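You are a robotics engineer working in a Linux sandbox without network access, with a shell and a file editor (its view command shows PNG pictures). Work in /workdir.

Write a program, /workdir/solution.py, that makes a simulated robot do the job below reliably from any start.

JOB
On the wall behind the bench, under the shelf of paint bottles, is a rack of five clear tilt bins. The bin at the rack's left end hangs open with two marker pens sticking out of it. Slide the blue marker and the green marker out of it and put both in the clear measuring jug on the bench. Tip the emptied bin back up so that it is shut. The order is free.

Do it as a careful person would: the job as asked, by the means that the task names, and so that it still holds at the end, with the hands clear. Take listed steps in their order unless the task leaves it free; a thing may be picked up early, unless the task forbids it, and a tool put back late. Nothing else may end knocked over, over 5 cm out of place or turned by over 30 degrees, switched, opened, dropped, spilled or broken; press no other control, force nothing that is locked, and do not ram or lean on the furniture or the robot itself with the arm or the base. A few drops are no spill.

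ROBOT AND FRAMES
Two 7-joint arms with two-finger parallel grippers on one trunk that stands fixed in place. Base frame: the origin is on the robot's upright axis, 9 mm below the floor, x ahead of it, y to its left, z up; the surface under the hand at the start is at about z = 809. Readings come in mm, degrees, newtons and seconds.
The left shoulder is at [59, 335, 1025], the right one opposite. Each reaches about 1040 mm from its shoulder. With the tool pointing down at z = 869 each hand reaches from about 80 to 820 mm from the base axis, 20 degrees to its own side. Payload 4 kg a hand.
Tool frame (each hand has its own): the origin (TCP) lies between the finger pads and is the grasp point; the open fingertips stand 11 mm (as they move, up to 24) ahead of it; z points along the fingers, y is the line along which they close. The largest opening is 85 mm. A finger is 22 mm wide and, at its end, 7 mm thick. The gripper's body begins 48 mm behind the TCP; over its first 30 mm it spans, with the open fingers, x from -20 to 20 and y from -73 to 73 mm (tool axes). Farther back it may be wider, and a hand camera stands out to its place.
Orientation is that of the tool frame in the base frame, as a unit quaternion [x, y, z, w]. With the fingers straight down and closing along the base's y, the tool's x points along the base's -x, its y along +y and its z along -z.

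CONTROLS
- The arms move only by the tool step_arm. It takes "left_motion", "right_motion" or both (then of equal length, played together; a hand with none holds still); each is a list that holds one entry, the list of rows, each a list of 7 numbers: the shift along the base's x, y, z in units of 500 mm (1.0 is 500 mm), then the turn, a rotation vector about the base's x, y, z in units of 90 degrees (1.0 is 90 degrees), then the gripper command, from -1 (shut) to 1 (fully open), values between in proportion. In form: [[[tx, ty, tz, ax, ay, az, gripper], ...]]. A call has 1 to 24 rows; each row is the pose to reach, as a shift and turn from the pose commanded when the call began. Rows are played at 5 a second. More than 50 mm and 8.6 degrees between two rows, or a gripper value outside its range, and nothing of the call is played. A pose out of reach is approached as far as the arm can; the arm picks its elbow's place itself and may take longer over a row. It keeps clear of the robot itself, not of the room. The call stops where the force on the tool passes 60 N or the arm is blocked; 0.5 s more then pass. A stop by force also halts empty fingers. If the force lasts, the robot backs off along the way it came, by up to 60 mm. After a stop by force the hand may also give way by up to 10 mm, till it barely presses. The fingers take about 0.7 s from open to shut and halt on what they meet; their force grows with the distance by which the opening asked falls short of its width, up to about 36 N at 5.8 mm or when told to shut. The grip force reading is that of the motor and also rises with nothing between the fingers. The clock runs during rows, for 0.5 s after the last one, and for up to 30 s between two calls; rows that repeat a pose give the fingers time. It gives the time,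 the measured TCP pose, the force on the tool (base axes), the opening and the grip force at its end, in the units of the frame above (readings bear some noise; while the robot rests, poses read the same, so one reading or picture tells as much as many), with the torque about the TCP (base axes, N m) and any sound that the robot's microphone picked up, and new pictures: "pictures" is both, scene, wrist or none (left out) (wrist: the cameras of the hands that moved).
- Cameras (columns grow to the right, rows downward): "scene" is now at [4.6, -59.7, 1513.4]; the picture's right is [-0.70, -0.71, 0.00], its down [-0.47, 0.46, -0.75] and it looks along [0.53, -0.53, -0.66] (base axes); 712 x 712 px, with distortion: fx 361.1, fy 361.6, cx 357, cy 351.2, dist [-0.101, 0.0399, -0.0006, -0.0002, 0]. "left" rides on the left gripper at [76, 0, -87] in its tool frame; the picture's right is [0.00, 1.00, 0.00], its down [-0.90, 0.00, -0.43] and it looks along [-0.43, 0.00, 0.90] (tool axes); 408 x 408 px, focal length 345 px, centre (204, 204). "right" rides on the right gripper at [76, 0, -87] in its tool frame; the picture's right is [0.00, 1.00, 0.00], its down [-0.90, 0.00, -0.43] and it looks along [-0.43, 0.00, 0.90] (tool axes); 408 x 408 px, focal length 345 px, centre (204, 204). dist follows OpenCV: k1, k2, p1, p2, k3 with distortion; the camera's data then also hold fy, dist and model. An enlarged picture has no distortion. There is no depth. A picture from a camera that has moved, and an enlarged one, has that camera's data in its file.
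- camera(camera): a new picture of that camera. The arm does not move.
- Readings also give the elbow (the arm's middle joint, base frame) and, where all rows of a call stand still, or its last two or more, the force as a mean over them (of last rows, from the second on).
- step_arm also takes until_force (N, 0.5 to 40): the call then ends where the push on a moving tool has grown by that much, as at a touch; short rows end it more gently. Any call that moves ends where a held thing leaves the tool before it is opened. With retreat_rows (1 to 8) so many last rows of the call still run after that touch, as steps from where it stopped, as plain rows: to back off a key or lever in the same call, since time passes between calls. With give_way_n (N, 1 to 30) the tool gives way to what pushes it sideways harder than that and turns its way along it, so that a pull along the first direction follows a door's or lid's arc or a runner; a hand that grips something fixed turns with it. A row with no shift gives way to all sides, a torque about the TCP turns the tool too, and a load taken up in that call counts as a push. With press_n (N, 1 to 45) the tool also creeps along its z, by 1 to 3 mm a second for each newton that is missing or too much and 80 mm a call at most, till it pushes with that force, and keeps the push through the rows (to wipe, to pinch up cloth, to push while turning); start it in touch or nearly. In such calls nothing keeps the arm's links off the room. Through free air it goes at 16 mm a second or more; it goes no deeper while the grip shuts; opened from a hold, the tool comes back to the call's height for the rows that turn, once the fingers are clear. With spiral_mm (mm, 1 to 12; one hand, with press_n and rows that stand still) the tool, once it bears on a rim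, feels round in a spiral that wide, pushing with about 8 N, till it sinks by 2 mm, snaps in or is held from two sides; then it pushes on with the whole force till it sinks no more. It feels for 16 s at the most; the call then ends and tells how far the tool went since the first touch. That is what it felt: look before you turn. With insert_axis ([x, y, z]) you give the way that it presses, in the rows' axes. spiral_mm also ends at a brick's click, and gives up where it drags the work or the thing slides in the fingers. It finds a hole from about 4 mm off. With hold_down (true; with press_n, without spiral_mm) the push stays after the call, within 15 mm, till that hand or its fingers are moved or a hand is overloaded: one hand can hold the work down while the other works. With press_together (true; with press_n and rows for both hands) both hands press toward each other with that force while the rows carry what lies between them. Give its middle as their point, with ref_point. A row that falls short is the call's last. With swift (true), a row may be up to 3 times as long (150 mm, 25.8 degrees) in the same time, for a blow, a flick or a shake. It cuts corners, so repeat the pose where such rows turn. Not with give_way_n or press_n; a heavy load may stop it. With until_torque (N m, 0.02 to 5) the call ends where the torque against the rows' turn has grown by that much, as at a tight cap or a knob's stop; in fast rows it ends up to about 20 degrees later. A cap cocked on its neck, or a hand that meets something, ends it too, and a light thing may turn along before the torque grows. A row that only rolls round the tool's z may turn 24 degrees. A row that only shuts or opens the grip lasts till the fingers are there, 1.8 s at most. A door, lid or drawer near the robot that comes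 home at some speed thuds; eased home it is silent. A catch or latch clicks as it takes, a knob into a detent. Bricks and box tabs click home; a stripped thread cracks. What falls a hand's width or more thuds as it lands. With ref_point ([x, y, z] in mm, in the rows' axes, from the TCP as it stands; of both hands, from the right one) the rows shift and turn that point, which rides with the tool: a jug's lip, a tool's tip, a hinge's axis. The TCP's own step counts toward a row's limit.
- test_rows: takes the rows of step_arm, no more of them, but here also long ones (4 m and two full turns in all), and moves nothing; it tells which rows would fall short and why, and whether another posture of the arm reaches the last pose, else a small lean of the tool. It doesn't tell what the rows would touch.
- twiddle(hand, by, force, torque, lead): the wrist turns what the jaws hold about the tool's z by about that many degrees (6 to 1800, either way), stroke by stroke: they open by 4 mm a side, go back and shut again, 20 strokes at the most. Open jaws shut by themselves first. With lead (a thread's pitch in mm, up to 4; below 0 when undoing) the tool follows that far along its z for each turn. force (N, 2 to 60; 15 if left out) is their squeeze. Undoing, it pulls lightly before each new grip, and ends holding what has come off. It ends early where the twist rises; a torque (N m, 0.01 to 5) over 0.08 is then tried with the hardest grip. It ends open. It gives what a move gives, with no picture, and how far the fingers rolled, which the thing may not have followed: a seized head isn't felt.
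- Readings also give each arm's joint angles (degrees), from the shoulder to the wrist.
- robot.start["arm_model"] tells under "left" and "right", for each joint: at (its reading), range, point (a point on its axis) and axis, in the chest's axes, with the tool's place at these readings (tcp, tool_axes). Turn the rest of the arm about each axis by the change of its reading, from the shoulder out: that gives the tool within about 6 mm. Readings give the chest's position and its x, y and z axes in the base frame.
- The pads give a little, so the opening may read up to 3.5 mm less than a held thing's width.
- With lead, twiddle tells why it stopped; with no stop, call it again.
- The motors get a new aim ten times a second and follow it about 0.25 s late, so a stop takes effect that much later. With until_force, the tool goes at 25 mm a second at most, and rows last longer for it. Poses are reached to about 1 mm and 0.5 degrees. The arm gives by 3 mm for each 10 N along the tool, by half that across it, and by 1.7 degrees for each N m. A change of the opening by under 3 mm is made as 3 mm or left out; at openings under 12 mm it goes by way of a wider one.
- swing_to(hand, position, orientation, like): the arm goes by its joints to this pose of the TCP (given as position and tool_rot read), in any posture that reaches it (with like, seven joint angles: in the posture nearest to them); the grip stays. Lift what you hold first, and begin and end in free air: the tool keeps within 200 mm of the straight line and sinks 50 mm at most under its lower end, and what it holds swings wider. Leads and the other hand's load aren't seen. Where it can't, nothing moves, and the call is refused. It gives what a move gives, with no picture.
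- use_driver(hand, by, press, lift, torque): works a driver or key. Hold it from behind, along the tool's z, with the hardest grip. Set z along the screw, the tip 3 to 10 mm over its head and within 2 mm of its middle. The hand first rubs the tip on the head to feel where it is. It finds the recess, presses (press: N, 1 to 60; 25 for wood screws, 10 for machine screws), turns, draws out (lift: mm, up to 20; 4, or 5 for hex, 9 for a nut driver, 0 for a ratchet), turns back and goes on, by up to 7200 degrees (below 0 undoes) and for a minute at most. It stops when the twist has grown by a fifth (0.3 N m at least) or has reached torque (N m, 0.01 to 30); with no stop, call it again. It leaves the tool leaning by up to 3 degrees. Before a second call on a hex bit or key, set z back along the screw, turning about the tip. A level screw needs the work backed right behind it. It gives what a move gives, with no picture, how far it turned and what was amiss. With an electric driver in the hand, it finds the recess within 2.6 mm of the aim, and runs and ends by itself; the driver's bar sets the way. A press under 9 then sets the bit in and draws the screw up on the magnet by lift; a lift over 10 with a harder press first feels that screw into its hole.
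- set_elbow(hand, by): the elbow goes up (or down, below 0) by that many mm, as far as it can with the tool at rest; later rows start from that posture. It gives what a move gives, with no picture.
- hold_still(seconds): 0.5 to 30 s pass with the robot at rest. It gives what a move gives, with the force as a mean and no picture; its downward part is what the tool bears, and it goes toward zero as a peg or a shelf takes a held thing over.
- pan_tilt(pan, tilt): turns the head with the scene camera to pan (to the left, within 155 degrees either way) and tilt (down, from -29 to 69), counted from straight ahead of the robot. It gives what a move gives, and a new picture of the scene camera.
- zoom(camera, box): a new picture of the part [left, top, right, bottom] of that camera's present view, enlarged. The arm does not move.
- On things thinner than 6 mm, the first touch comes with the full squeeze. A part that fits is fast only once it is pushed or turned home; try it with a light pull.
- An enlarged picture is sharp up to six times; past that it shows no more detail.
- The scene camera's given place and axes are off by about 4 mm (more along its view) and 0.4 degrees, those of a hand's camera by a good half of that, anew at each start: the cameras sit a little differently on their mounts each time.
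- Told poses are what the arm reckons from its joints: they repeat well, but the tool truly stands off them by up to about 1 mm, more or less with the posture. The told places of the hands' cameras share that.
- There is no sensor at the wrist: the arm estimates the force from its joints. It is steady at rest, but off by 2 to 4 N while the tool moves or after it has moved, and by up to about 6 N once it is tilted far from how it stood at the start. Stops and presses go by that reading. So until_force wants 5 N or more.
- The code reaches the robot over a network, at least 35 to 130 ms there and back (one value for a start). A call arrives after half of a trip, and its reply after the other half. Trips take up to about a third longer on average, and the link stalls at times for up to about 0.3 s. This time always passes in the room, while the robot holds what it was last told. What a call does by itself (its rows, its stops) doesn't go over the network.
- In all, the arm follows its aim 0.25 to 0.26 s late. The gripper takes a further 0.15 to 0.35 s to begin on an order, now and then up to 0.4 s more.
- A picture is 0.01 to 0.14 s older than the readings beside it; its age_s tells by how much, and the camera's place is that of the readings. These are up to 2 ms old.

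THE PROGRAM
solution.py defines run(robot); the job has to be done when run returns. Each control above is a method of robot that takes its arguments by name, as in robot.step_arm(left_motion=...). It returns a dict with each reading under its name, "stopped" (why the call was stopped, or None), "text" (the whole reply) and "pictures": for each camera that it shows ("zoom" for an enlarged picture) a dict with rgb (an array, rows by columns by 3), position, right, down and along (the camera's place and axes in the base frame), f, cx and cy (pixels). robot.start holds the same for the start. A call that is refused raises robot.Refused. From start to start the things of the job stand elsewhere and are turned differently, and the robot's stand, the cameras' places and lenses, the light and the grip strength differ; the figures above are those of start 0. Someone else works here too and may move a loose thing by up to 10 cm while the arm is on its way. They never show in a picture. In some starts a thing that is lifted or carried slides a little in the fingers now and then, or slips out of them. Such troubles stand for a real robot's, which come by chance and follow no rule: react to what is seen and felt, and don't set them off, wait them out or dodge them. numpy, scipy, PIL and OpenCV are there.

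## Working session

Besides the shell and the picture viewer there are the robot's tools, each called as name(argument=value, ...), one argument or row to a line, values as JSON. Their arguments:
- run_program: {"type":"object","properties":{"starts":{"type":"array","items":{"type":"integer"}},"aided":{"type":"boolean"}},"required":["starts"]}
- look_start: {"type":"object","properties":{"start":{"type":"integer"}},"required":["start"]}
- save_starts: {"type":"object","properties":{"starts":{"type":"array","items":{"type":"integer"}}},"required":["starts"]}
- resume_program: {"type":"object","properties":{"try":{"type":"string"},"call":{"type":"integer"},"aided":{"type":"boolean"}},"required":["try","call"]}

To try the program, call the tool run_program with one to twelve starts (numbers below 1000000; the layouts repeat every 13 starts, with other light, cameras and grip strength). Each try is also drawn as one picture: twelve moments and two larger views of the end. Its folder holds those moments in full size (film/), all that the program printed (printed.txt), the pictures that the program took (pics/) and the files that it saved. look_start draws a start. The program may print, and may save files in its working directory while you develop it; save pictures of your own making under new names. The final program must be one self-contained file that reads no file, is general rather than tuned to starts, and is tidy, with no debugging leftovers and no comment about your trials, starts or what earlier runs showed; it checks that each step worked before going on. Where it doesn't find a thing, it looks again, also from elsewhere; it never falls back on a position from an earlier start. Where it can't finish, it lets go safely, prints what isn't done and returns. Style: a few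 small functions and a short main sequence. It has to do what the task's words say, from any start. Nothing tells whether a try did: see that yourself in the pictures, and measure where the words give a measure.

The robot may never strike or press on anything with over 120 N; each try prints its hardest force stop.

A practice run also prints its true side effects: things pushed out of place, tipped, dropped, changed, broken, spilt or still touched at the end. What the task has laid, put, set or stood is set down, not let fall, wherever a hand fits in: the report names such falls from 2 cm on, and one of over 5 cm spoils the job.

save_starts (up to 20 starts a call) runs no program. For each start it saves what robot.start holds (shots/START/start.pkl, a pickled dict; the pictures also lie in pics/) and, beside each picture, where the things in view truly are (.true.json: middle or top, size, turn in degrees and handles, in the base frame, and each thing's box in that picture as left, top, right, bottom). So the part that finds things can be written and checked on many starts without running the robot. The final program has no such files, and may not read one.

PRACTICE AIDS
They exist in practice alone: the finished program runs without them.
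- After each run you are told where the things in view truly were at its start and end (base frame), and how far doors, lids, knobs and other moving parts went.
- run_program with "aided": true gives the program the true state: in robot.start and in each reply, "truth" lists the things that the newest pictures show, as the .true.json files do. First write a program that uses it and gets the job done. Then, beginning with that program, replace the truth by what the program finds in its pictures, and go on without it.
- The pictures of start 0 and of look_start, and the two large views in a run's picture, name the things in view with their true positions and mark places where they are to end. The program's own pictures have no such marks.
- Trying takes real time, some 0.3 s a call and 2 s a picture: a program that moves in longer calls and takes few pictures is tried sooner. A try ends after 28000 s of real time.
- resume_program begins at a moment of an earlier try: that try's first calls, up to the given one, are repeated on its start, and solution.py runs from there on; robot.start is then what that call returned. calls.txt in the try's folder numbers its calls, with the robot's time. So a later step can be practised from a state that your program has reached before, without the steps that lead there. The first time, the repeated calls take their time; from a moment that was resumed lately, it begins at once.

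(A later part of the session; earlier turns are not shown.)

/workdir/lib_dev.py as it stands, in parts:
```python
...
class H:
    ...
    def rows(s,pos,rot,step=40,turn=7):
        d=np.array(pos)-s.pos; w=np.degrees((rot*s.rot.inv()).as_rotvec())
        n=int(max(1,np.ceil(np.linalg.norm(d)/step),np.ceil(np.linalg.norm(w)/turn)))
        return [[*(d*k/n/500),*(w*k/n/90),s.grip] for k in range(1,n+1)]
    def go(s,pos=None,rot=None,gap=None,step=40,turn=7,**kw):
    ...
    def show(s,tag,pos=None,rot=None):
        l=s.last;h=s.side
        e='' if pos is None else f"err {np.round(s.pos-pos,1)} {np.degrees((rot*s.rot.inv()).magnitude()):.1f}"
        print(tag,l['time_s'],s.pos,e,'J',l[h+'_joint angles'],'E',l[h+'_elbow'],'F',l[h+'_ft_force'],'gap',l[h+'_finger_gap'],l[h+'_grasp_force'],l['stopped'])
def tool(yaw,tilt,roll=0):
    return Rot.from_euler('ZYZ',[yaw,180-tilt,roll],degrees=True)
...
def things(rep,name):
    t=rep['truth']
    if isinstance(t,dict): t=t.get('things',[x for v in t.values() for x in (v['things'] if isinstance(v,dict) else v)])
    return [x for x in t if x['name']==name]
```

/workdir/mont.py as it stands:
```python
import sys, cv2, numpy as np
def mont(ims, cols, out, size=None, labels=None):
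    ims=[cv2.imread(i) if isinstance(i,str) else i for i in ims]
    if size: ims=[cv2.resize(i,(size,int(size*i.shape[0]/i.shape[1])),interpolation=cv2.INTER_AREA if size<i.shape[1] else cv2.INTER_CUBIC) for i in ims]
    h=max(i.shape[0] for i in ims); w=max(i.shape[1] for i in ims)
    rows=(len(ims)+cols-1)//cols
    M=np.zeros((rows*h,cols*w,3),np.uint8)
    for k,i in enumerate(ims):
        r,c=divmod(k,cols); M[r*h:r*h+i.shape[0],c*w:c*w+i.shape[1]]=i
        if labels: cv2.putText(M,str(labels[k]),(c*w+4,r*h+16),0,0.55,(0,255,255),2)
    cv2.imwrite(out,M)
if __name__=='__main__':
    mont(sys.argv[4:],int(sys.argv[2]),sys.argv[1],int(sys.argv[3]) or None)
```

View /workdir/tmp/a.png

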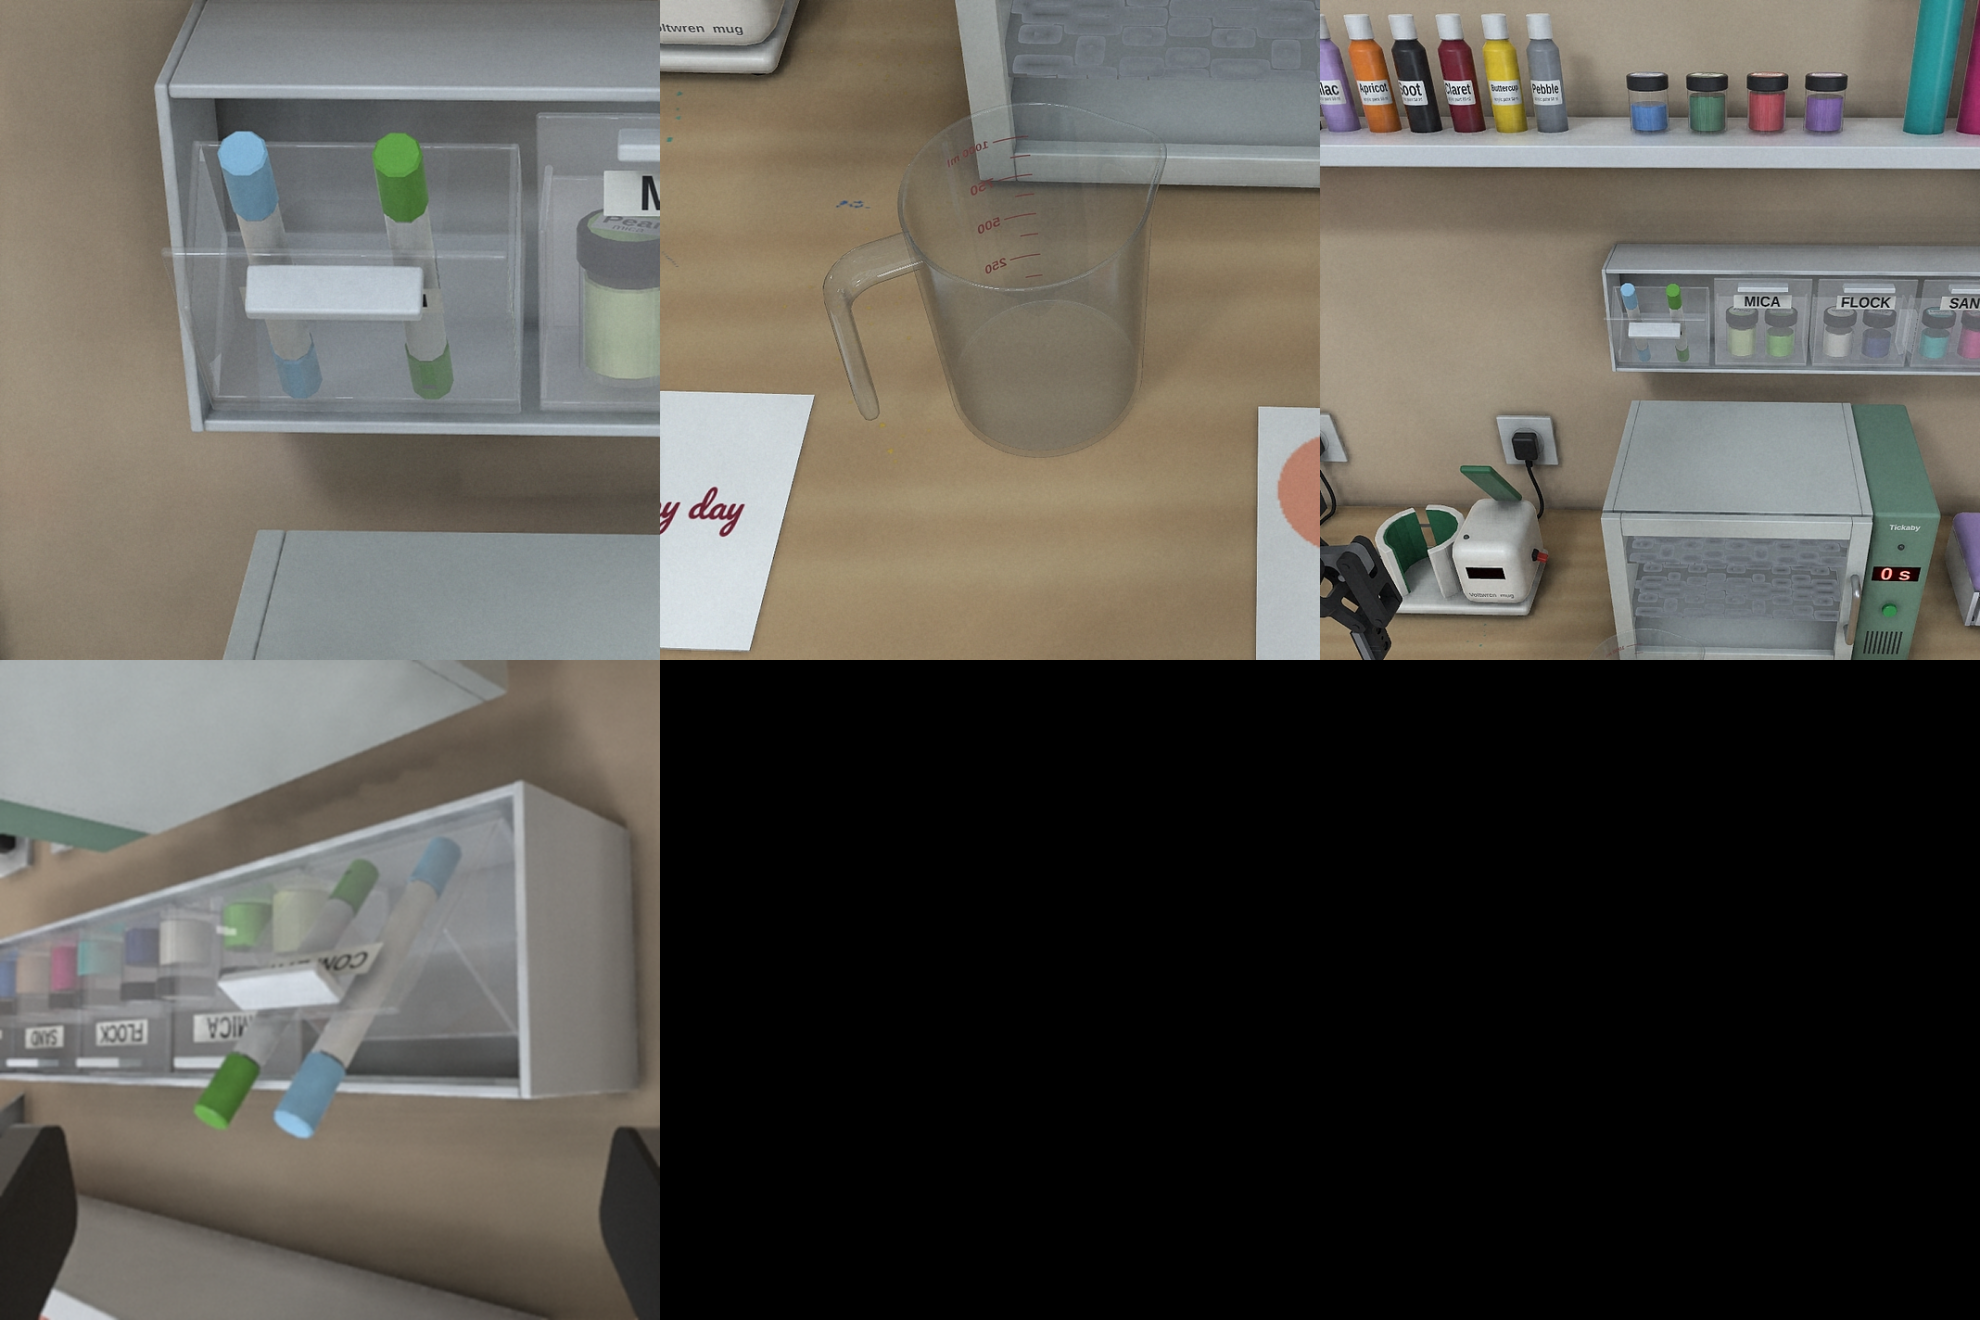

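View /workdir/tmp/b.png

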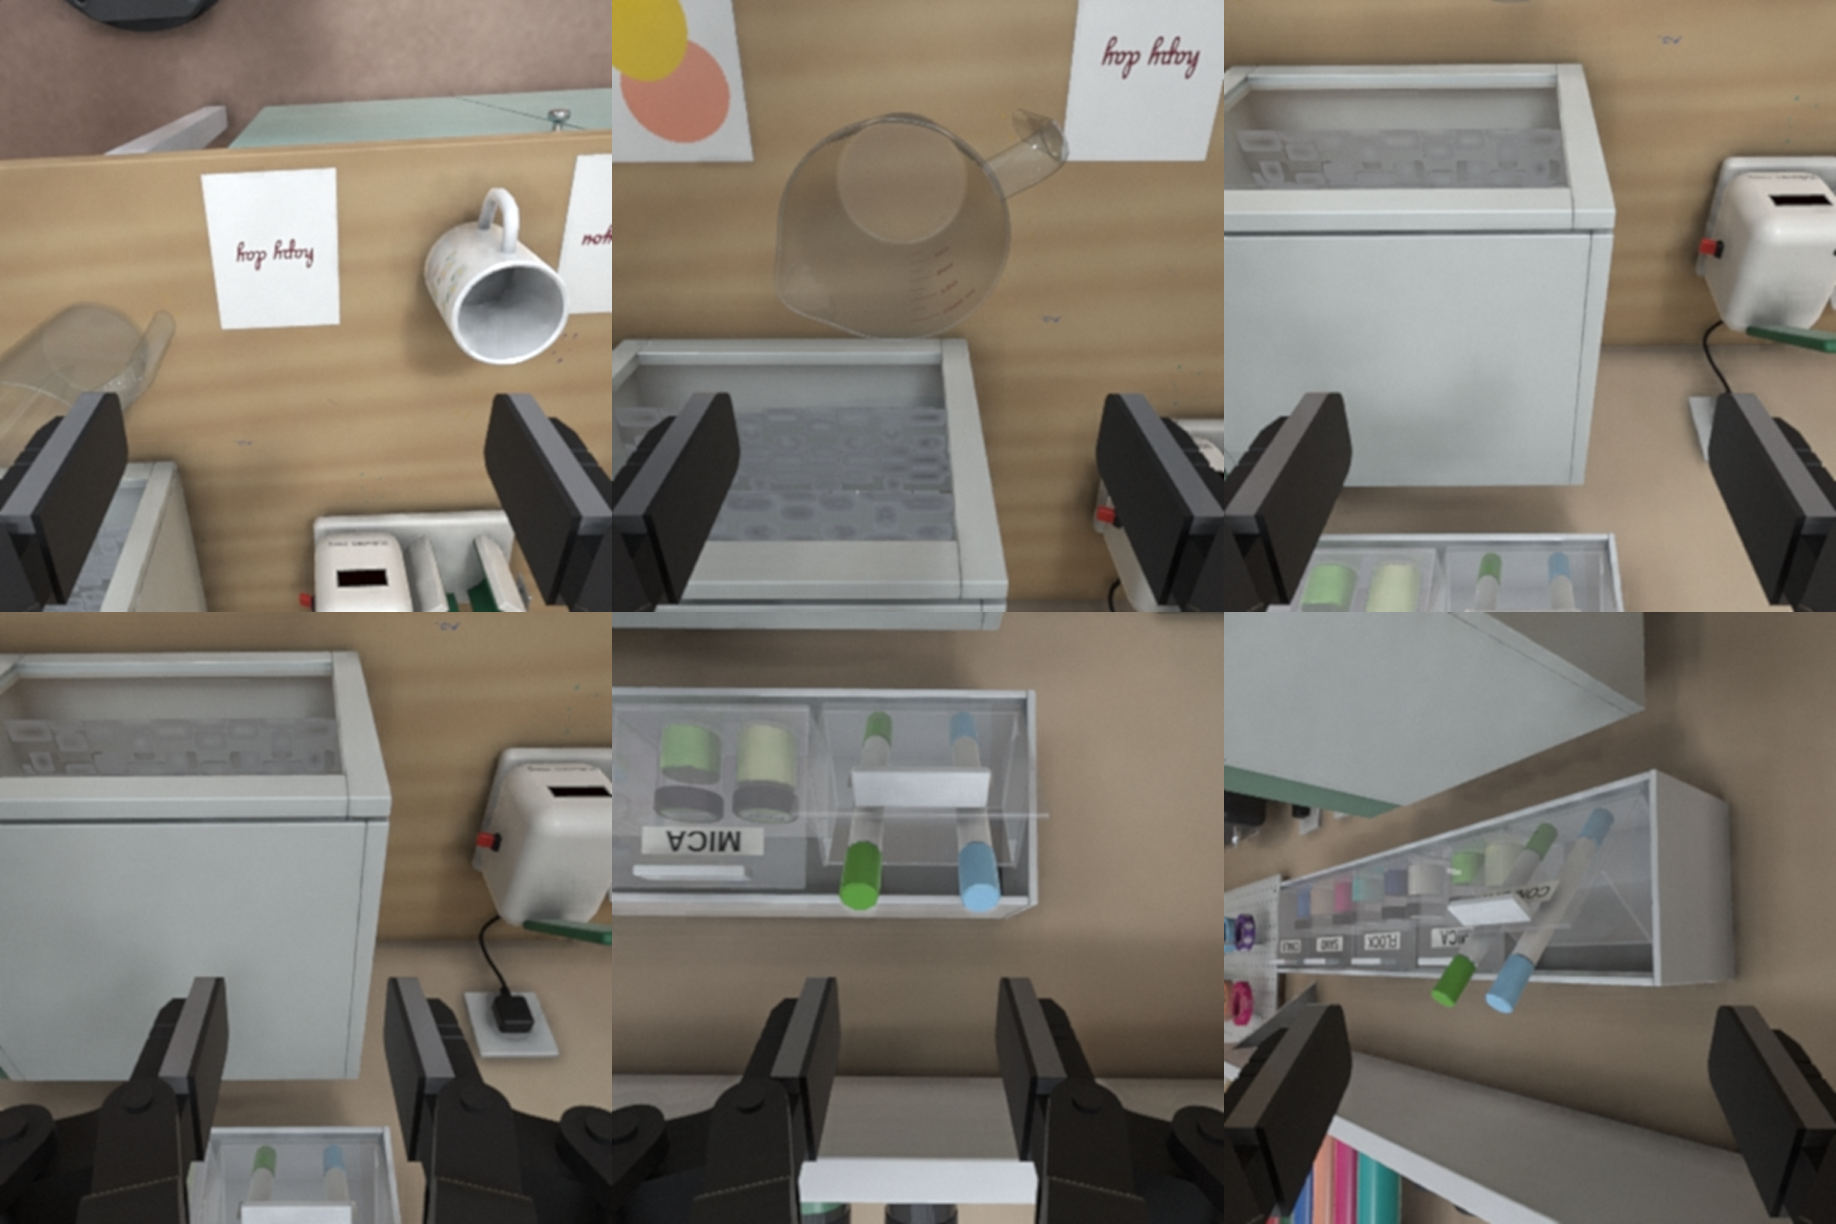

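View /workdir/runs/003_start4/film.png

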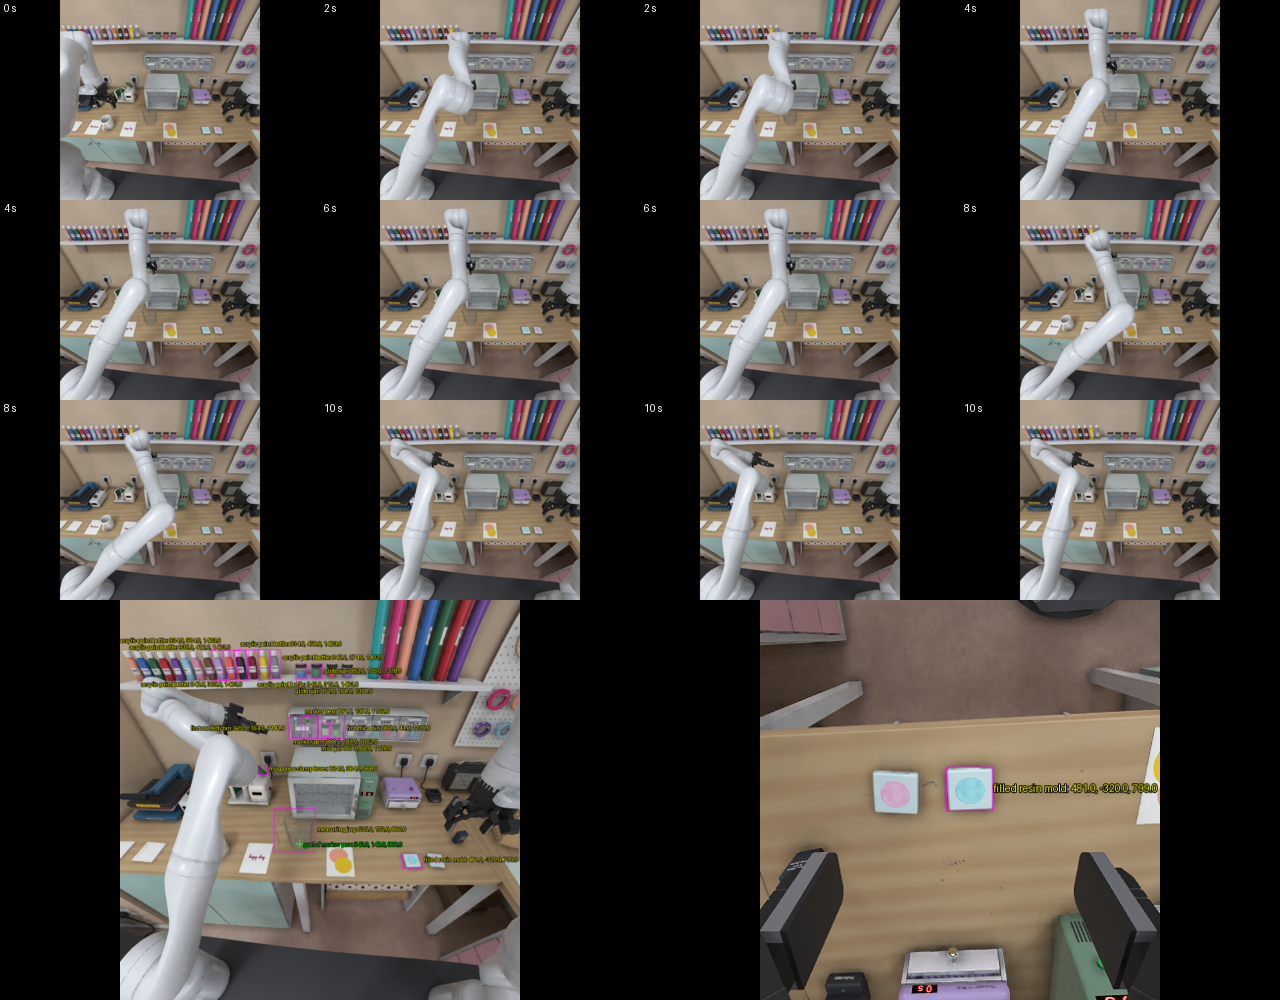

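```bash
cd /workdir; cat > e2.py <<'E'
def run(robot):
    st=robot.start
    b=things(st,'first confetti bin')[0]; jug=things(st,'measuring jug')[0]
    piv=np.array(b['pivot']); up=np.array([0,0,1.])
    side='left' if piv[1]>0 else 'right'
    sg=1 if side=='left' else -1
    sh=np.array([60,sg*330,1025.])
    h=H(robot,side)
    ax=np.array(b['axis']); ax/=np.linalg.norm(ax); n=np.array([-ax[1],ax[0],0]); yaw=np.degrees(np.arctan2(n[1],n[0]))
    a=-n*np.sin(np.radians(38))+up*np.cos(np.radians(38))
    cen=piv-40.3*n+64.5*up
    d=(piv-sh)*[1,1,0]; d/=np.linalg.norm(d); bear=np.degrees(np.arctan2(d[1],d[0]))
    h.last=robot.swing_to(hand=side,position=list(sh+400*d+[0,0,200]),orientation=list(tool(bear,30,180).as_quat()),like=[-sg*bear,0,0,90,0,60,0])
    print(h.last['text']); h.show('swing')
    mid=cen+60*a
    h.go(mid-110*n+40*up,tool(yaw,75,180),pictures='both')
    h.go(mid-100*n+60*up+60*ax,tool(yaw+20,70,180),pictures='both')
    h.go(mid-100*n+60*up-60*ax,tool(yaw-20,70,180),pictures='both')
    jy=np.radians(jug['yaw']); J=np.array(jug['centre'])-14.5*np.array([np.cos(jy),np.sin(jy),0]); J[2]=jug['foot_top_z'][0]
    for k in (-1,1):
        g=cen+25*k*ax+59*a
        R=tool(yaw,60,180); z=R.apply([0,0,1])
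        h.go(g-70*z,R,gap=42,pictures='wrist')
        h.go(g,R,step=20,pictures='both')
        h.go(g,R,gap=0,pictures='wrist')
        h.go(g+130*a,R,step=20,pictures='wrist')
        tip=R.inv().apply(-134*a)
        R2=tool(yaw+45,12,180)
        spot=J+R2.apply([0,15*k,0])*[1,1,0]-14*Rot.from_euler('z',yaw+45,degrees=True).apply([1,0,0])
        t=robot.test_rows(**{side+'_motion':[[h.rows(spot+280*up-R2.apply(tip),R2)[-1],h.rows(spot+7*up-R2.apply(tip),R2)[-1]]]}); print(t)
        t=robot.test_rows(**{side+'_motion':[[h.rows(spot+780*up-R2.apply(tip),R2)[-1],h.rows(spot+7*up-R2.apply(tip),tool(yaw+190,45,180))[-1]]]}); print(t)
        h.go(spot+280*up-R2.apply(tip),R2,pictures='both')
        h.go(spot+175*up-R2.apply(tip),R2,pictures='wrist')
        print(things(h.last,'marker pen'),things(h.last,'measuring jug'))
        h.go(spot+30*up-R2.apply(tip),R2,step=20,pictures='wrist')
        h.go(spot-5*up-R2.apply(tip),R2,step=3,until_force=5,pictures='both'); print(h.last['text'][:400], h.pos+R2.apply(tip)-spot)
        h.go(gap=36,pictures='wrist')
        h.go(h.pos+150*up,pictures='wrist')
        print(things(h.last,'marker pen'),things(h.last,'measuring jug'))
        h.go(h.pos+100*up)
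    R=tool(yaw,70,180); z=R.apply([0,0,1])
    def at(ang,r,out):
        ang=np.radians(ang); return piv+r*(-n*np.sin(ang)+up*np.cos(ang))+out*(-n*np.cos(ang)-up*np.sin(ang))
    h.go(mid-110*n+40*up,tool(yaw,75,180),gap=85,pictures='both')
    h.go(at(38,101,20)-30*n-22*z,R,gap=0,pictures='wrist')
    for ang in (30,20,10,3,-5):
        h.go(at(ang,101,20)-22*z,R,step=4,until_force=12,pictures='wrist')
        print(things(h.last,'first confetti bin'), [ (k,v) for k,v in h.last.items() if 'sound' in k or 'heard' in k])
        if h.last['stopped']: break
    print(h.last['text'])
    h.go(h.pos-60*n)
    h.go(mid-110*n+40*up,tool(yaw,75,180),gap=85,pictures='both')
E
cat lib_dev.py e2.py > solution.py
```

```text
(no output)
```

run_program(
  starts=[4],
  aided=true,
)

```text
start 4: the program ran to its end; ended at 74 s after 39 calls; force stops 0; side effects: none; picture: runs/004_start4/film.png
truly, at the start (base frame, mm): marker pen middle [888.0, 187.0, 1162.0], turned 3.0 degrees; measuring jug middle [535.0, 152.0, 866.0], turned 122.0 degrees; marker pen middle [891.0, 137.0, 1162.0], turned 3.0 degrees; first confetti bin middle [925.0, 164.0, 1141.0], turned to 38.0 degrees (shut 0.0, open 38.0); wrapped mug blank middle [439.0, 479.0, 841.0], turned -87.0 degrees; misprinted card middle [448.0, 309.0, 794.0], turned -87.0 degrees; filled resin mold middle [481.0, -320.0, 799.0], turned 2.0 degrees; filled resin mold middle [487.0, -420.0, 799.0], turned -3.0 degrees; battery pack middle [594.0, -555.0, 824.0], turned -77.0 degrees; misprinted card middle [432.0, 608.0, 794.0], turned -87.0 degrees
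truly, at the end (base frame, mm): marker pen middle [550.0, 158.0, 869.0], turned 44.0 degrees; measuring jug middle [535.0, 152.0, 866.0], turned 122.0 degrees; marker pen middle [565.0, 141.0, 870.0], turned 44.0 degrees; first confetti bin middle [953.0, 166.0, 1135.0], turned to -0.0 degrees (shut 0.0, open 38.0); glitter jar middle [951.0, 168.0, 1378.0], turned -102.0 degrees; glitter jar middle [952.0, 105.0, 1378.0], turned -107.0 degrees; first mica bin middle [960.0, 41.0, 1135.0], turned to -0.0 degrees (shut 0.0, open 38.0); mica jar middle [967.0, 66.0, 1126.0], turned -104.0 degrees; glitter jar middle [958.0, 42.0, 1378.0], turned -99.0 degrees; acrylic paint bottle middle [945.0, 274.0, 1403.0], turned -86.0 degrees; mica jar middle [970.0, 16.0, 1126.0], turned -90.0 degrees; acrylic paint bottle middle [942.0, 319.0, 1403.0], turned -75.0 degrees; glitter jar middle [961.0, -19.0, 1378.0], turned -91.0 degrees; acrylic paint bottle middle [940.0, 365.0, 1403.0], turned -92.0 degrees; flock jar middle [974.0, -59.0, 1126.0], turned -95.0 degrees; first flock bin middle [967.0, -84.0, 1135.0], turned to -0.0 degrees (shut 0.0, open 38.0)
truly, parts that move: first confetti bin turns from 0 (shut) to 38 (open) degrees: 38 at the start, -0 to 38 on the way, -0 at the end; drying cabinet door turns from 0 (shut) to 115 (open) degrees: 0 at the start, 0 to 0 on the way, 0 at the end; first mica bin turns from 0 (shut) to 38 (open) degrees: -0 at the start, -0 to -0 on the way, -0 at the end; first flock bin turns from 0 (shut) to 38 (open) degrees: -0 at the start, -0 to -0 on the way, -0 at the end; mug press clamp lever turns from 0 (shut) to 50 (open) degrees: 0 at the start, 0 to 0 on the way, 0 at the end; drying cabinet start key slides from 0 (shut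) to 4 (open) mm: -0 at the start, -0 to -0 on the way, -0 at the end; mug press power switch turns from 0 (shut) to 40 (open) degrees: -0 at the start, -0 to -0 on the way, -0 at the end
0.8, 3.9, -2.2] gap 0.0 30.3 None
[{'name': 'first confetti bin', 'centre': [949.0, 165.0, 1138.0], 'handles': [[904.0, 163.0, 1196.0]], 'moves': 'turns', 'axis': [0.05, -1.0, 0.0], 'pivot': [930.0, 164.0, 1097.0], 'now': 6.6, 'shut_open': [0.0, 38.0]}] []
go 70.9 [ 884.3  161.1 1204. ] err [ 0.2 -0.6 -0.3] 0.6 J [15.1, 37.7, -8.1, 61.3, 67.2, 27.2, -68.9] E [308.9, 268.9, 1358.0] F [0.3, 4.0, -1.7] gap 0.0 26.7 None
[{'name': 'first confetti bin', 'centre': [953.0, 166.0, 1135.0], 'handles': [[915.0, 164.0, 1198.0]], 'moves': 'turns', 'axis': [0.05, -1.0, 0.0], 'pivot': [930.0, 164.0, 1097.0], 'now': -0.0, 'shut_open': [0.0, 38.0]}] [('heard', 'thud')]
go 72.1 [ 884.2  162.1 1204.3] err [-14.   -0.3  -2.6] 0.5 J [14.5, 37.6, -8.7, 61.2, 66.4, 27.1, -67.5] E [309.0, 271.1, 1359.0] F [-2.9, 3.9, -2.5] gap 0.0 26.8 stopped in row 3 (left hand): the force on the tool changed by as much as was asked; the commanded pose now lies on the row's line, as far along as the tool got
[{'name': 'first confetti bin', 'centre': [953.0, 166.0, 1135.0], 'handles': [[915.0, 164.0, 1198.0]], 'moves': 'turns', 'axis': [0.05, -1.0, 0.0], 'pivot': [930.0, 164.0, 1097.0], 'now': -0.0, 'shut_open': [0.0, 38.0]}] []
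time_s: 72.1
left_position: [884.2, 162.1, 1204.3]
left_tool_rot: [0.821, 0.021, 0.57, -0.014]
left_ft_force: [-2.9, 3.9, -2.5]
left_torque: [-0.09, -0.52, -0.48]
left_finger_gap: 0.0
left_grasp_force: 26.8
left_joint angles: [14.5, 37.6, -8.7, 61.2, 66.4, 27.1, -67.5]
left_elbow: [309.0, 271.1, 1359.0]
right_position: [373.2, -335.7, 1128.8]
right_tool_rot: [0.001, 1.0, 0.0, 0.0]
right_ft_force: [0.7, -0.3, -0.1]
right_torque: [-0.04, 0.04, 0.08]
right_finger_gap: 85.1
right_grasp_force: 0.0
right_joint angles: [79.6, 21.0, 111.0, 93.1, -19.6, 94.5, -148.9]
right_elbow: [101.8, -179.0, 1414.9]
left joints allow a turn about the tool's z of: [240.0, -190.0]
chest position: [-0.1, 0.2, 1024.8]
chest axes: [[1.0, 0.0, 0.0001], [0.0, 1.0, 0.0], [-0.0001, 0.0, 1.0]]
head pan, tilt: [4.6, 40.6]
stopped in row 3 (left hand): the force on the tool changed by as much as was asked; the commanded pose now lies on the row's line, as far along as the tool got
go 73.2 [ 824.8  158.9 1204. ] err [ 0.5 -0.2 -0.3] 0.6 J [20.7, 29.3, -0.9, 75.8, 75.4, 23.8, -82.6] E [255.0, 262.0, 1392.1] F [1.4, 3.9, -1.9] gap 0.0 29.7 None
go 74.3 [ 743.1  153.6 1247.8] err [ 0.1 -1.  -1. ] 0.4 J [28.8, 17.9, 3.7, 89.8, 89.8, 26.6, -99.1] E [176.0, 272.0, 1424.9] F [-3.1, 3.6, -4.1] gap 85.1 0.0 None
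```

```bash
cd /workdir; cut -c1-900 runs/004_start4/printed.txt | grep -v '^right_\|^left_\|^chest\|^head' | head -75;  python3 -c "
from mont import *; import glob
f=sorted(glob.glob('runs/004_start4/pics/*left.png'))[1:]
mont(f,6,'tmp/a.png',330,[x.split('/')[-1][:3] for x in f])"
```

```text
time_s: 8.4
swing 8.4 [ 452.7  255.  1225.3]  J [6.8, -8.7, -2.8, 89.0, -1.1, 69.8, 1.1] E [-3.1, 343.0, 1440.8] F [-1.3, 1.8, -0.1] gap 85.1 0.0 None
go 11.2 [ 743.5  154.7 1248.8] err [0.5 0.1 0. ] 0.1 J [29.5, 17.9, 4.4, 89.8, 89.9, 26.7, -99.3] E [176.0, 271.0, 1425.1] F [-0.3, 2.4, 0.4] gap 85.1 0.2 None
go 12.5 [ 756.    95.5 1268.6] err [ 0.   0.3 -0.2] 0.3 J [43.3, 34.3, 9.1, 55.5, 61.7, 61.1, -77.8] E [236.8, 171.1, 1372.0] F [-0.5, 3.8, -2.4] gap 85.1 0.1 None
go 15.6 [ 749.9  214.4 1268.7] err [-0.1 -0.7 -0.1] 0.1 J [-31.6, 21.3, -51.3, 85.0, 29.3, 12.0, -13.3] E [182.0, 414.0, 1419.0] F [0.2, 4.5, -1.5] gap 85.1 0.1 None
go 18.2 [ 791.6  182.5 1243.1] err [-0.1  0.4  0.1] 0.4 J [10.3, 25.7, -14.8, 66.3, 44.9, 38.2, -46.0] E [238.8, 303.0, 1405.0] F [1.1, 2.7, -1.8] gap 42.0 0.1 None
go 19.6 [ 851.7  185.8 1208. ] err [-0.5  0.7  0. ] 0.2 J [10.1, 34.5, -13.6, 58.2, 45.1, 36.5, -44.6] E [294.2, 293.9, 1372.1] F [-0.5, 2.2, -2.0] gap 42.0 0.0 None
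go 20.9 [ 851.9  184.7 1207.6] err [-0.3 -0.4 -0.4] 0.2 J [10.3, 34.6, -13.5, 58.1, 45.1, 36.6, -44.6] E [295.1, 292.9, 1372.1] F [-0.7, 3.0, -2.9] gap 17.7 36.6 None
go 22.8 [ 773.   180.4 1311. ] err [ 0.7 -0.7  0.6] 0.4 J [10.7, 24.3, -17.1, 56.0, 39.5, 49.0, -37.7] E [229.0, 304.1, 1408.9] F [0.6, 3.6, -3.8] gap 17.7 37.0 None
{'stopped': None, 'text': 'every row is in reach', 'every row is in reach': '', 'truth': [{'name': 'marker pen', 'centre': [809.0, 182.0, 1265.0], 'size': [15.0, 18.0, 150.0], 'yaw': 3.0, 'tilt': 38, 'foot_top_z': [1201.0, 1329.0]}, {'name': 'measuring jug', 'centre': [535.0, 152.0, 866.0], 'size': [173.0, 120.0, 145.0], 'yaw': 122.0, 'tilt': 0, 'foot_top_z': [793.0, 938.0], 'handles': [[493.0, 220.0, 873.0]]}, {'name': 'marker pen', 'centre': [891.0, 137.0, 1162.0], 'size': [15.0, 18.0, 150.0], 'yaw': 3.0, 'tilt': 38, 'foot_top_z': [1098.0, 1226.0]}, {'name': 'first confetti bin', 'centre': [925.0, 164.0, 1141.0], 'handles': [[856.0, 160.0, 1168.0]], 'moves': 'turns', 'axis': [0.05, -1.0, 0.0], 'pivot': [930.0, 164.0, 1097.0], 'now': 38.0, 'shut_open': [0.0, 38.0]}, {'name': 'glitter jar', 'centre': [951.0, 168.0, 1378.0], 'size': [44.0, 42.0, 50.0], 'yaw': -102.0, 'tilt': 0, 'foot_top_
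{'stopped': None, 'text': 'left hand would fall short: row 1, 2 (row 1: joint 4 at its end (1 is at the shoulder); short by 362.0 mm and 51.0 degrees; no clear posture reaches the last pose from here; it does with the tool turned by [-10.0, -2.0, 11.0] degrees about the base axes)', 'left hand would fall short': 'row 1, 2 (row 1: joint 4 at its end (1 is at the shoulder); short by 362.0 mm and 51.0 degrees; no clear posture reaches the last pose from here; it does with the tool turned by [-10.0, -2.0, 11.0] degrees about the base axes)', 'truth': [{'name': 'marker pen', 'centre': [809.0, 182.0, 1265.0], 'size': [15.0, 18.0, 150.0], 'yaw': 3.0, 'tilt': 38, 'foot_top_z': [1201.0, 1329.0]}, {'name': 'measuring jug', 'centre': [535.0, 152.0, 866.0], 'size': [173.0, 120.0, 145.0], 'yaw': 122.0, 'tilt': 0, 'foot_top_z': [793.0, 938.0], 'handles': [[493.0, 220.0, 873.0]]}, {'name': 'marker pen'
go 25.5 [ 537.4  157.4 1204.4] err [-0.4  0.8 -0.6] 0.3 J [20.3, 27.9, -15.5, 42.5, 20.4, 107.6, -75.1] E [245.1, 267.2, 1397.0] F [-2.5, 0.7, -0.3] gap 17.7 36.7 None
go 26.7 [ 537.9  156.4 1100.9] err [ 0.1 -0.2  0.9] 0.2 J [17.9, 25.1, -15.4, 66.3, 18.4, 87.0, -80.2] E [230.0, 280.9, 1406.0] F [-1.5, 2.3, -0.2] gap 17.7 37.1 None
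[{'name': 'marker pen', 'centre': [531.0, 148.0, 1043.0], 'size': [15.0, 18.0, 150.0], 'yaw': 48.0, 'tilt': 10, 'foot_top_z': [968.0, 1118.0]}, {'name': 'marker pen', 'centre': [891.0, 137.0, 1162.0], 'size': [15.0, 18.0, 150.0], 'yaw': 3.0, 'tilt': 38, 'foot_top_z': [1098.0, 1226.0]}] [{'name': 'measuring jug', 'centre': [535.0, 152.0, 866.0], 'size': [173.0, 120.0, 145.0], 'yaw': 122.0, 'tilt': 0, 'foot_top_z': [793.0, 938.0], 'handles': [[493.0, 220.0, 873.0]]}]
go 28.9 [537.8 156.4 954.9] err [ 0.  -0.2 -0.1] 0.4 J [17.2, 30.3, -15.1, 85.7, 21.3, 64.3, -87.3] E [262.8, 273.0, 1389.0] F [-0.8, 0.5, 1.1] gap 17.7 36.9 None
go 31.6 [537.8 157.1 930.2] err [ 0.   0.5 10.2] 0.2 J [17.8, 31.5, -14.1, 88.6, 22.3, 60.0, -88.8] E [270.0, 269.0, 1383.9] F [-2.4, -0.1, 1.1] gap 17.7 36.5 stopped in row 11 (left hand): the force on the tool changed by as much as was asked; the commanded pose now lies on the row's line, as far along as the tool got
time_s: 31.6
go 32.8 [537.8 157.2 930.2] err [0.  0.1 0. ] 0.0 J [17.8, 31.5, -14.1, 88.6, 22.3, 60.0, -88.8] E [270.0, 269.0, 1383.9] F [-2.3, -0.2, 0.4] gap 35.9 0.1 None
go 34.9 [ 538.4  156.1 1078.7] err [ 0.6 -1.1 -1.5] 0.2 J [18.3, 25.5, -14.4, 69.7, 18.2, 83.5, -81.0] E [232.2, 279.0, 1405.0] F [-1.1, 0.4, 0.8] gap 35.9 0.0 None
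[{'name': 'marker pen', 'centre': [550.0, 157.0, 869.0], 'size': [15.0, 18.0, 150.0], 'yaw': 46.0, 'tilt': 25, 'foot_top_z': [797.0, 941.0]}, {'name': 'marker pen', 'centre': [891.0, 137.0, 1162.0], 'size': [15.0, 18.0, 150.0], 'yaw': 3.0, 'tilt': 38, 'foot_top_z': [1098.0, 1226.0]}] [{'name': 'measuring jug', 'centre': [535.0, 152.0, 866.0], 'size': [173.0, 120.0, 145.0], 'yaw': 122.0, 'tilt': 0, 'foot_top_z': [793.0, 938.0], 'handles': [[493.0, 220.0, 873.0]]}]
go 36.0 [ 538.6  156.5 1180. ] err [0.2 0.4 1.3] 0.3 J [20.3, 26.5, -13.4, 49.3, 18.2, 101.9, -76.0] E [237.0, 270.0, 1401.9] F [-2.7, -0.4, -1.5] gap 35.9 0.1 None
go 39.3 [ 794.   132.2 1242.6] err [-0.2  0.  -0.4] 0.3 J [17.3, 28.9, -13.2, 61.1, 48.4, 43.3, -50.6] E [254.0, 274.9, 1394.0] F [0.1, 2.3, -2.2] gap 42.0 0.1 None
go 40.9 [ 854.5  135.7 1208.4] err [-0.2  0.5  0.4] 0.3 J [15.7, 37.5, -13.0, 52.8, 47.4, 40.9, -47.1] E [307.1, 266.2, 1359.9] F [0.0, 4.8, -2.6] gap 42.0 0.1 None
go 42.2 [ 854.3  134.6 1208.4] err [-0.4 -0.6  0.4] 0.4 J [15.6, 37.7, -13.3, 52.1, 47.0, 41.5, -46.5] E [307.9, 266.1, 1359.1] F [1.0, 4.1, -1.3] gap 17.7 36.3 None
go 44.1 [ 774.5  131.9 1309.8] err [-0.3  0.7 -0.6] 0.5 J [16.6, 27.6, -17.8, 51.3, 45.0, 53.3, -42.8] E [247.0, 280.1, 1399.2] F [0.7, 0.9, -2.0] gap 17.7 36.8 None
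{'stopped': None, 'text': 'every row is in reach', 'every row is in reach': '', 'truth': [{'name': 'marker pen', 'centre': [550.0, 157.0, 869.0], 'size': [15.0, 18.0, 150.0], 'yaw': 46.0, 'tilt': 25, 'foot_top_z': [797.0, 941.0]}, {'name': 'measuring jug', 'centre': [535.0, 152.0, 866.0], 'size': [173.0, 120.0, 145.0], 'yaw': 122.0, 'tilt': 0, 'foot_top_z': [793.0, 938.0], 'handles': [[493.0, 220.0, 873.0]]}, {'name': 'marker pen', 'centre': [811.0, 133.0, 1264.0], 'size': [15.0, 18.0, 150.0], 'yaw': 4.0, 'tilt': 39, 'foot_top_z': [1200.0, 1327.0]}, {'name': 'first confetti bin', 'centre': [925.0, 164.0, 1141.0], 'handles': [[856.0, 160.0, 1168.0]], 'moves': 'turns', 'axis': [0.05, -1.0, 0.0], 'pivot': [930.0, 164.0, 1097.0], 'now': 38.0, 'shut_open': [0.0, 38.0]}, {'name': 'glitter jar', 'centre': [951.0, 168.0, 1378.0], 'size': [44.0, 42.0, 50.0], 'yaw': -102.0, 'tilt': 0, 'foot_top_z'
{'stopped': None, 'text': 'left hand would fall short: row 1, 2 (row 1: joint 4 at its end (1 is at the shoulder); short by 370.0 mm and 53.0 degrees; no clear posture reaches the last pose from here; it does with the tool turned by [-5.0, -12.0, 8.0] degrees about the base axes)', 'left hand would fall short': 'row 1, 2 (row 1: joint 4 at its end (1 is at the shoulder); short by 370.0 mm and 53.0 degrees; no clear posture reaches the last pose from here; it does with the tool turned by [-5.0, -12.0, 8.0] degrees about the base axes)', 'truth': [{'name': 'marker pen', 'centre': [550.0, 157.0, 869.0], 'size': [15.0, 18.0, 150.0], 'yaw': 46.0, 'tilt': 25, 'foot_top_z': [797.0, 941.0]}, {'name': 'measuring jug', 'centre': [535.0, 152.0, 866.0], 'size': [173.0, 120.0, 145.0], 'yaw': 122.0, 'tilt': 0, 'foot_top_z': [793.0, 938.0], 'handles': [[493.0, 220.0, 873.0]]}, {'name': 'marker pen', 'c
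go 46.9 [ 560.3  136.4 1205.2] err [ 0.3 -0.1  0.2] 0.6 J [23.1, 33.7, -15.1, 32.3, 22.3, 111.6, -74.3] E [275.8, 244.0, 1375.9] F [-1.8, -0.4, 0.3] gap 17.7 37.0 None
go 48.8 [ 560.4  135.4 1099.8] err [ 0.4 -1.1 -0.2] 0.2 J [18.2, 30.3, -18.6, 58.7, 21.0, 90.7, -81.6] E [261.9, 270.0, 1389.0] F [-0.9, 1.1, 0.2] gap 17.7 37.2 None
[{'name': 'marker pen', 'centre': [550.0, 157.0, 869.0], 'size': [15.0, 18.0, 150.0], 'yaw': 46.0, 'tilt': 25, 'foot_top_z': [797.0, 941.0]}, {'name': 'marker pen', 'centre': [554.0, 127.0, 1042.0], 'size': [15.0, 18.0, 150.0], 'yaw': 48.0, 'tilt': 10, 'foot_top_z': [966.0, 1117.0]}] [{'name': 'measuring jug', 'centre': [535.0, 152.0, 866.0], 'size': [173.0, 120.0, 145.0], 'yaw': 122.0, 'tilt': 0, 'foot_top_z': [793.0, 938.0], 'handles': [[493.0, 220.0, 873.0]]}]
go 51.0 [560.  136.9 955.5] err [-0.   0.4  0.5] 0.1 J [18.0, 33.8, -16.3, 79.5, 22.5, 67.1, -88.0] E [283.0, 264.0, 1375.2] F [-1.3, 2.0, 0.3] gap 17.7 36.9 None
go 53.7 [560.3 136.6 931. ] err [ 0.3  0.1 11. ] 0.1 J [17.8, 35.4, -16.8, 81.9, 24.2, 63.8, -90.1] E [292.0, 261.1, 1369.1] F [-1.4, -0.3, 0.5] gap 17.7 36.6 stopped in row 11 (left hand): the force on the tool changed by as much as was asked; the commanded pose now lies on the row's line, as far along as the tool got
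time_s: 53.7
go 54.9 [560.3 136.7 930.9] err [ 0.   0.1 -0.1] 0.0 J [17.8, 35.4, -16.8, 81.9, 24.2, 63.8, -90.1] E [292.0, 261.1, 1369.1] F [-1.4, -0.3, 0.3] gap 35.9 0.1 None
go 57.0 [ 560.2  136.4 1079.9] err [-0.1 -0.3 -1. ] 0.1 J [18.8, 30.0, -16.8, 62.7, 20.3, 86.8, -82.1] E [258.9, 267.9, 1389.7] F [-0.8, 1.0, 1.4] gap 35.9 0.1 None
[{'name': 'marker pen', 'centre': [550.0, 158.0, 869.0], 'size': [15.0, 18.0, 150.0], 'yaw': 44.0, 'tilt': 25, 'foot_top_z': [797.0, 941.0]}, {'name': 'marker pen', 'centre': [565.0, 141.0, 870.0], 'size': [15.0, 18.0, 150.0], 'yaw': 44.0, 'tilt': 22, 'foot_top_z': [797.0, 942.0]}] [{'name': 'measuring jug', 'centre': [535.0, 152.0, 866.0], 'size': [173.0, 120.0, 145.0], 'yaw': 122.0, 'tilt': 0, 'foot_top_z': [793.0, 938.0], 'handles': [[493.0, 220.0, 873.0]]}]
go 58.1 [ 560.1  137.2 1179.6] err [-0.1  0.8 -0.3] 0.0 J [21.7, 32.0, -15.3, 40.4, 20.8, 105.9, -76.3] E [267.8, 253.1, 1383.0] F [-1.8, 0.0, -1.7] gap 35.9 0.1 None
go 61.8 [ 742.9  155.3 1249.9] err [-0.1  0.7  1.1] 0.1 J [27.9, 17.8, 2.5, 89.9, 90.8, 27.1, -99.7] E [175.9, 273.9, 1425.1] F [-0.8, 4.4, -2.4] gap 85.1 0.0 None
go 63.5 [ 801.2  156.9 1171.1] err [-0.3 -0.7 -0.7] 0.2 J [24.4, 27.9, 3.1, 84.4, 89.8, 22.3, -100.1] E [242.3, 253.0, 1397.1] F [0.2, 3.3, -2.2] gap 0.0 29.3 None
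go 66.2 [ 839.9  159.4 1188.6] err [-1.7 -0.2  6.6] 0.7 J [20.3, 31.8, -0.3, 74.9, 79.2, 22.4, -86.7] E [270.0, 258.1, 1382.9] F [-4.5, 4.1, 1.8] gap 0.0 26.7 None
[{'name': 'first confetti bin', 'centre': [932.0, 164.0, 1142.0], 'handles': [[869.0, 161.0, 1179.0]], 'moves': 'turns', 'axis': [0.05, -1.0, 0.0], 'pivot': [930.0, 164.0, 1097.0], 'now': 28.5, 'shut_open': [0.0, 38.0]}] []
go 67.8 [ 858.   160.5 1186.4] err [ 1.9  0.2 -6.2] 0.3 J [18.2, 34.3, -3.0, 70.3, 74.4, 23.7, -79.7] E [287.0, 261.0, 1373.1] F [0.2, 2.5, -3.5] gap 0.0 29.5 None
[{'name': 'first confetti bin', 'centre': [943.0, 165.0, 1140.0], 'handles': [[891.0, 162.0, 1192.0]], 'moves': 'turns', 'axis': [0.05, -1.0, 0.0], 'pivot': [930.0, 164.0, 1097.0], 'now': 14.2, 'shut_open': [0.0, 38.0]}] []
go 69.5 [ 872.2  161.5 1201.1] err [0.  0.4 0.6] 0.3 J [15.8, 35.9, -6.7, 65.0, 69.3, 25.9, -71.8] E [297.9, 268.0, 1365.8] F [-0.8, 3.9, -2.2] gap 0.0 30.3 None
[{'name': 'first confetti bin', 'centre': [949.0, 165.0, 1138.0], 'handles': [[904.0, 163.0, 1196.0]], 'moves': 'turns', 'axis': [0.05, -1.0, 0.0], 'pivot': [930.0, 164.0, 1097.0], 'now': 6.6, 'shut_open': [0.0, 38.0]}] []
go 70.9 [ 884.3  161.1 1204. ] err [ 0.2 -0.6 -0.3] 0.6 J [15.1, 37.7, -8.1, 61.3, 67.2, 27.2, -68.9] E [308.9, 268.9, 1358.0] F [0.3, 4.0, -1.7] gap 0.0 26.7 None
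[{'name': 'first confetti bin', 'centre': [953.0, 166.0, 1135.0], 'handles': [[915.0, 164.0, 1198.0]], 'moves': 'turns', 'axis': [0.05, -1.0, 0.0], 'pivot': [930.0, 164.0, 1097.0], 'now': -0.0, 'shut_open': [0.0, 38.0]}] [('heard', 'thud')]
go 72.1 [ 884.2  162.1 1204.3] err [-14.   -0.3  -2.6] 0.5 J [14.5, 37.6, -8.7, 61.2, 66.4, 27.1, -67.5] E [309.0, 271.1, 1359.0] F [-2.9, 3.9, -2.5] gap 0.0 26.8 stopped in row 3 (left hand): the force on the tool changed by as much as was asked; the commanded pose now lies on the row's line, as far along as the tool got
[{'name': 'first confetti bin', 'centre': [953.0, 166.0, 1135.0], 'handles': [[915.0, 164.0, 1198.0]], 'moves': 'turns', 'axis': [0.05, -1.0, 0.0], 'pivot': [930.0, 164.0, 1097.0], 'now': -0.0, 'shut_open': [0.0, 38.0]}] []
time_s: 72.1
left joints allow a turn about the tool's z of: [240.0, -190.0]
stopped in row 3 (left hand): the force on the tool changed by as much as was asked; the commanded pose now lies on the row's line, as far along as the tool got
go 73.2 [ 824.8  158.9 1204. ] err [ 0.5 -0.2 -0.3] 0.6 J [20.7, 29.3, -0.9, 75.8, 75.4, 23.8, -82.6] E [255.0, 262.0, 1392.1] F [1.4, 3.9, -1.9] gap 0.0 29.7 None
go 74.3 [ 743.1  153.6 1247.8] err [ 0.1 -1.  -1. ] 0.4 J [28.8, 17.9, 3.7, 89.8, 89.8, 26.6, -99.1] E [176.0, 272.0, 1424.9] F [-3.1, 3.6, -4.1] gap 85.1 0.0 None
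```

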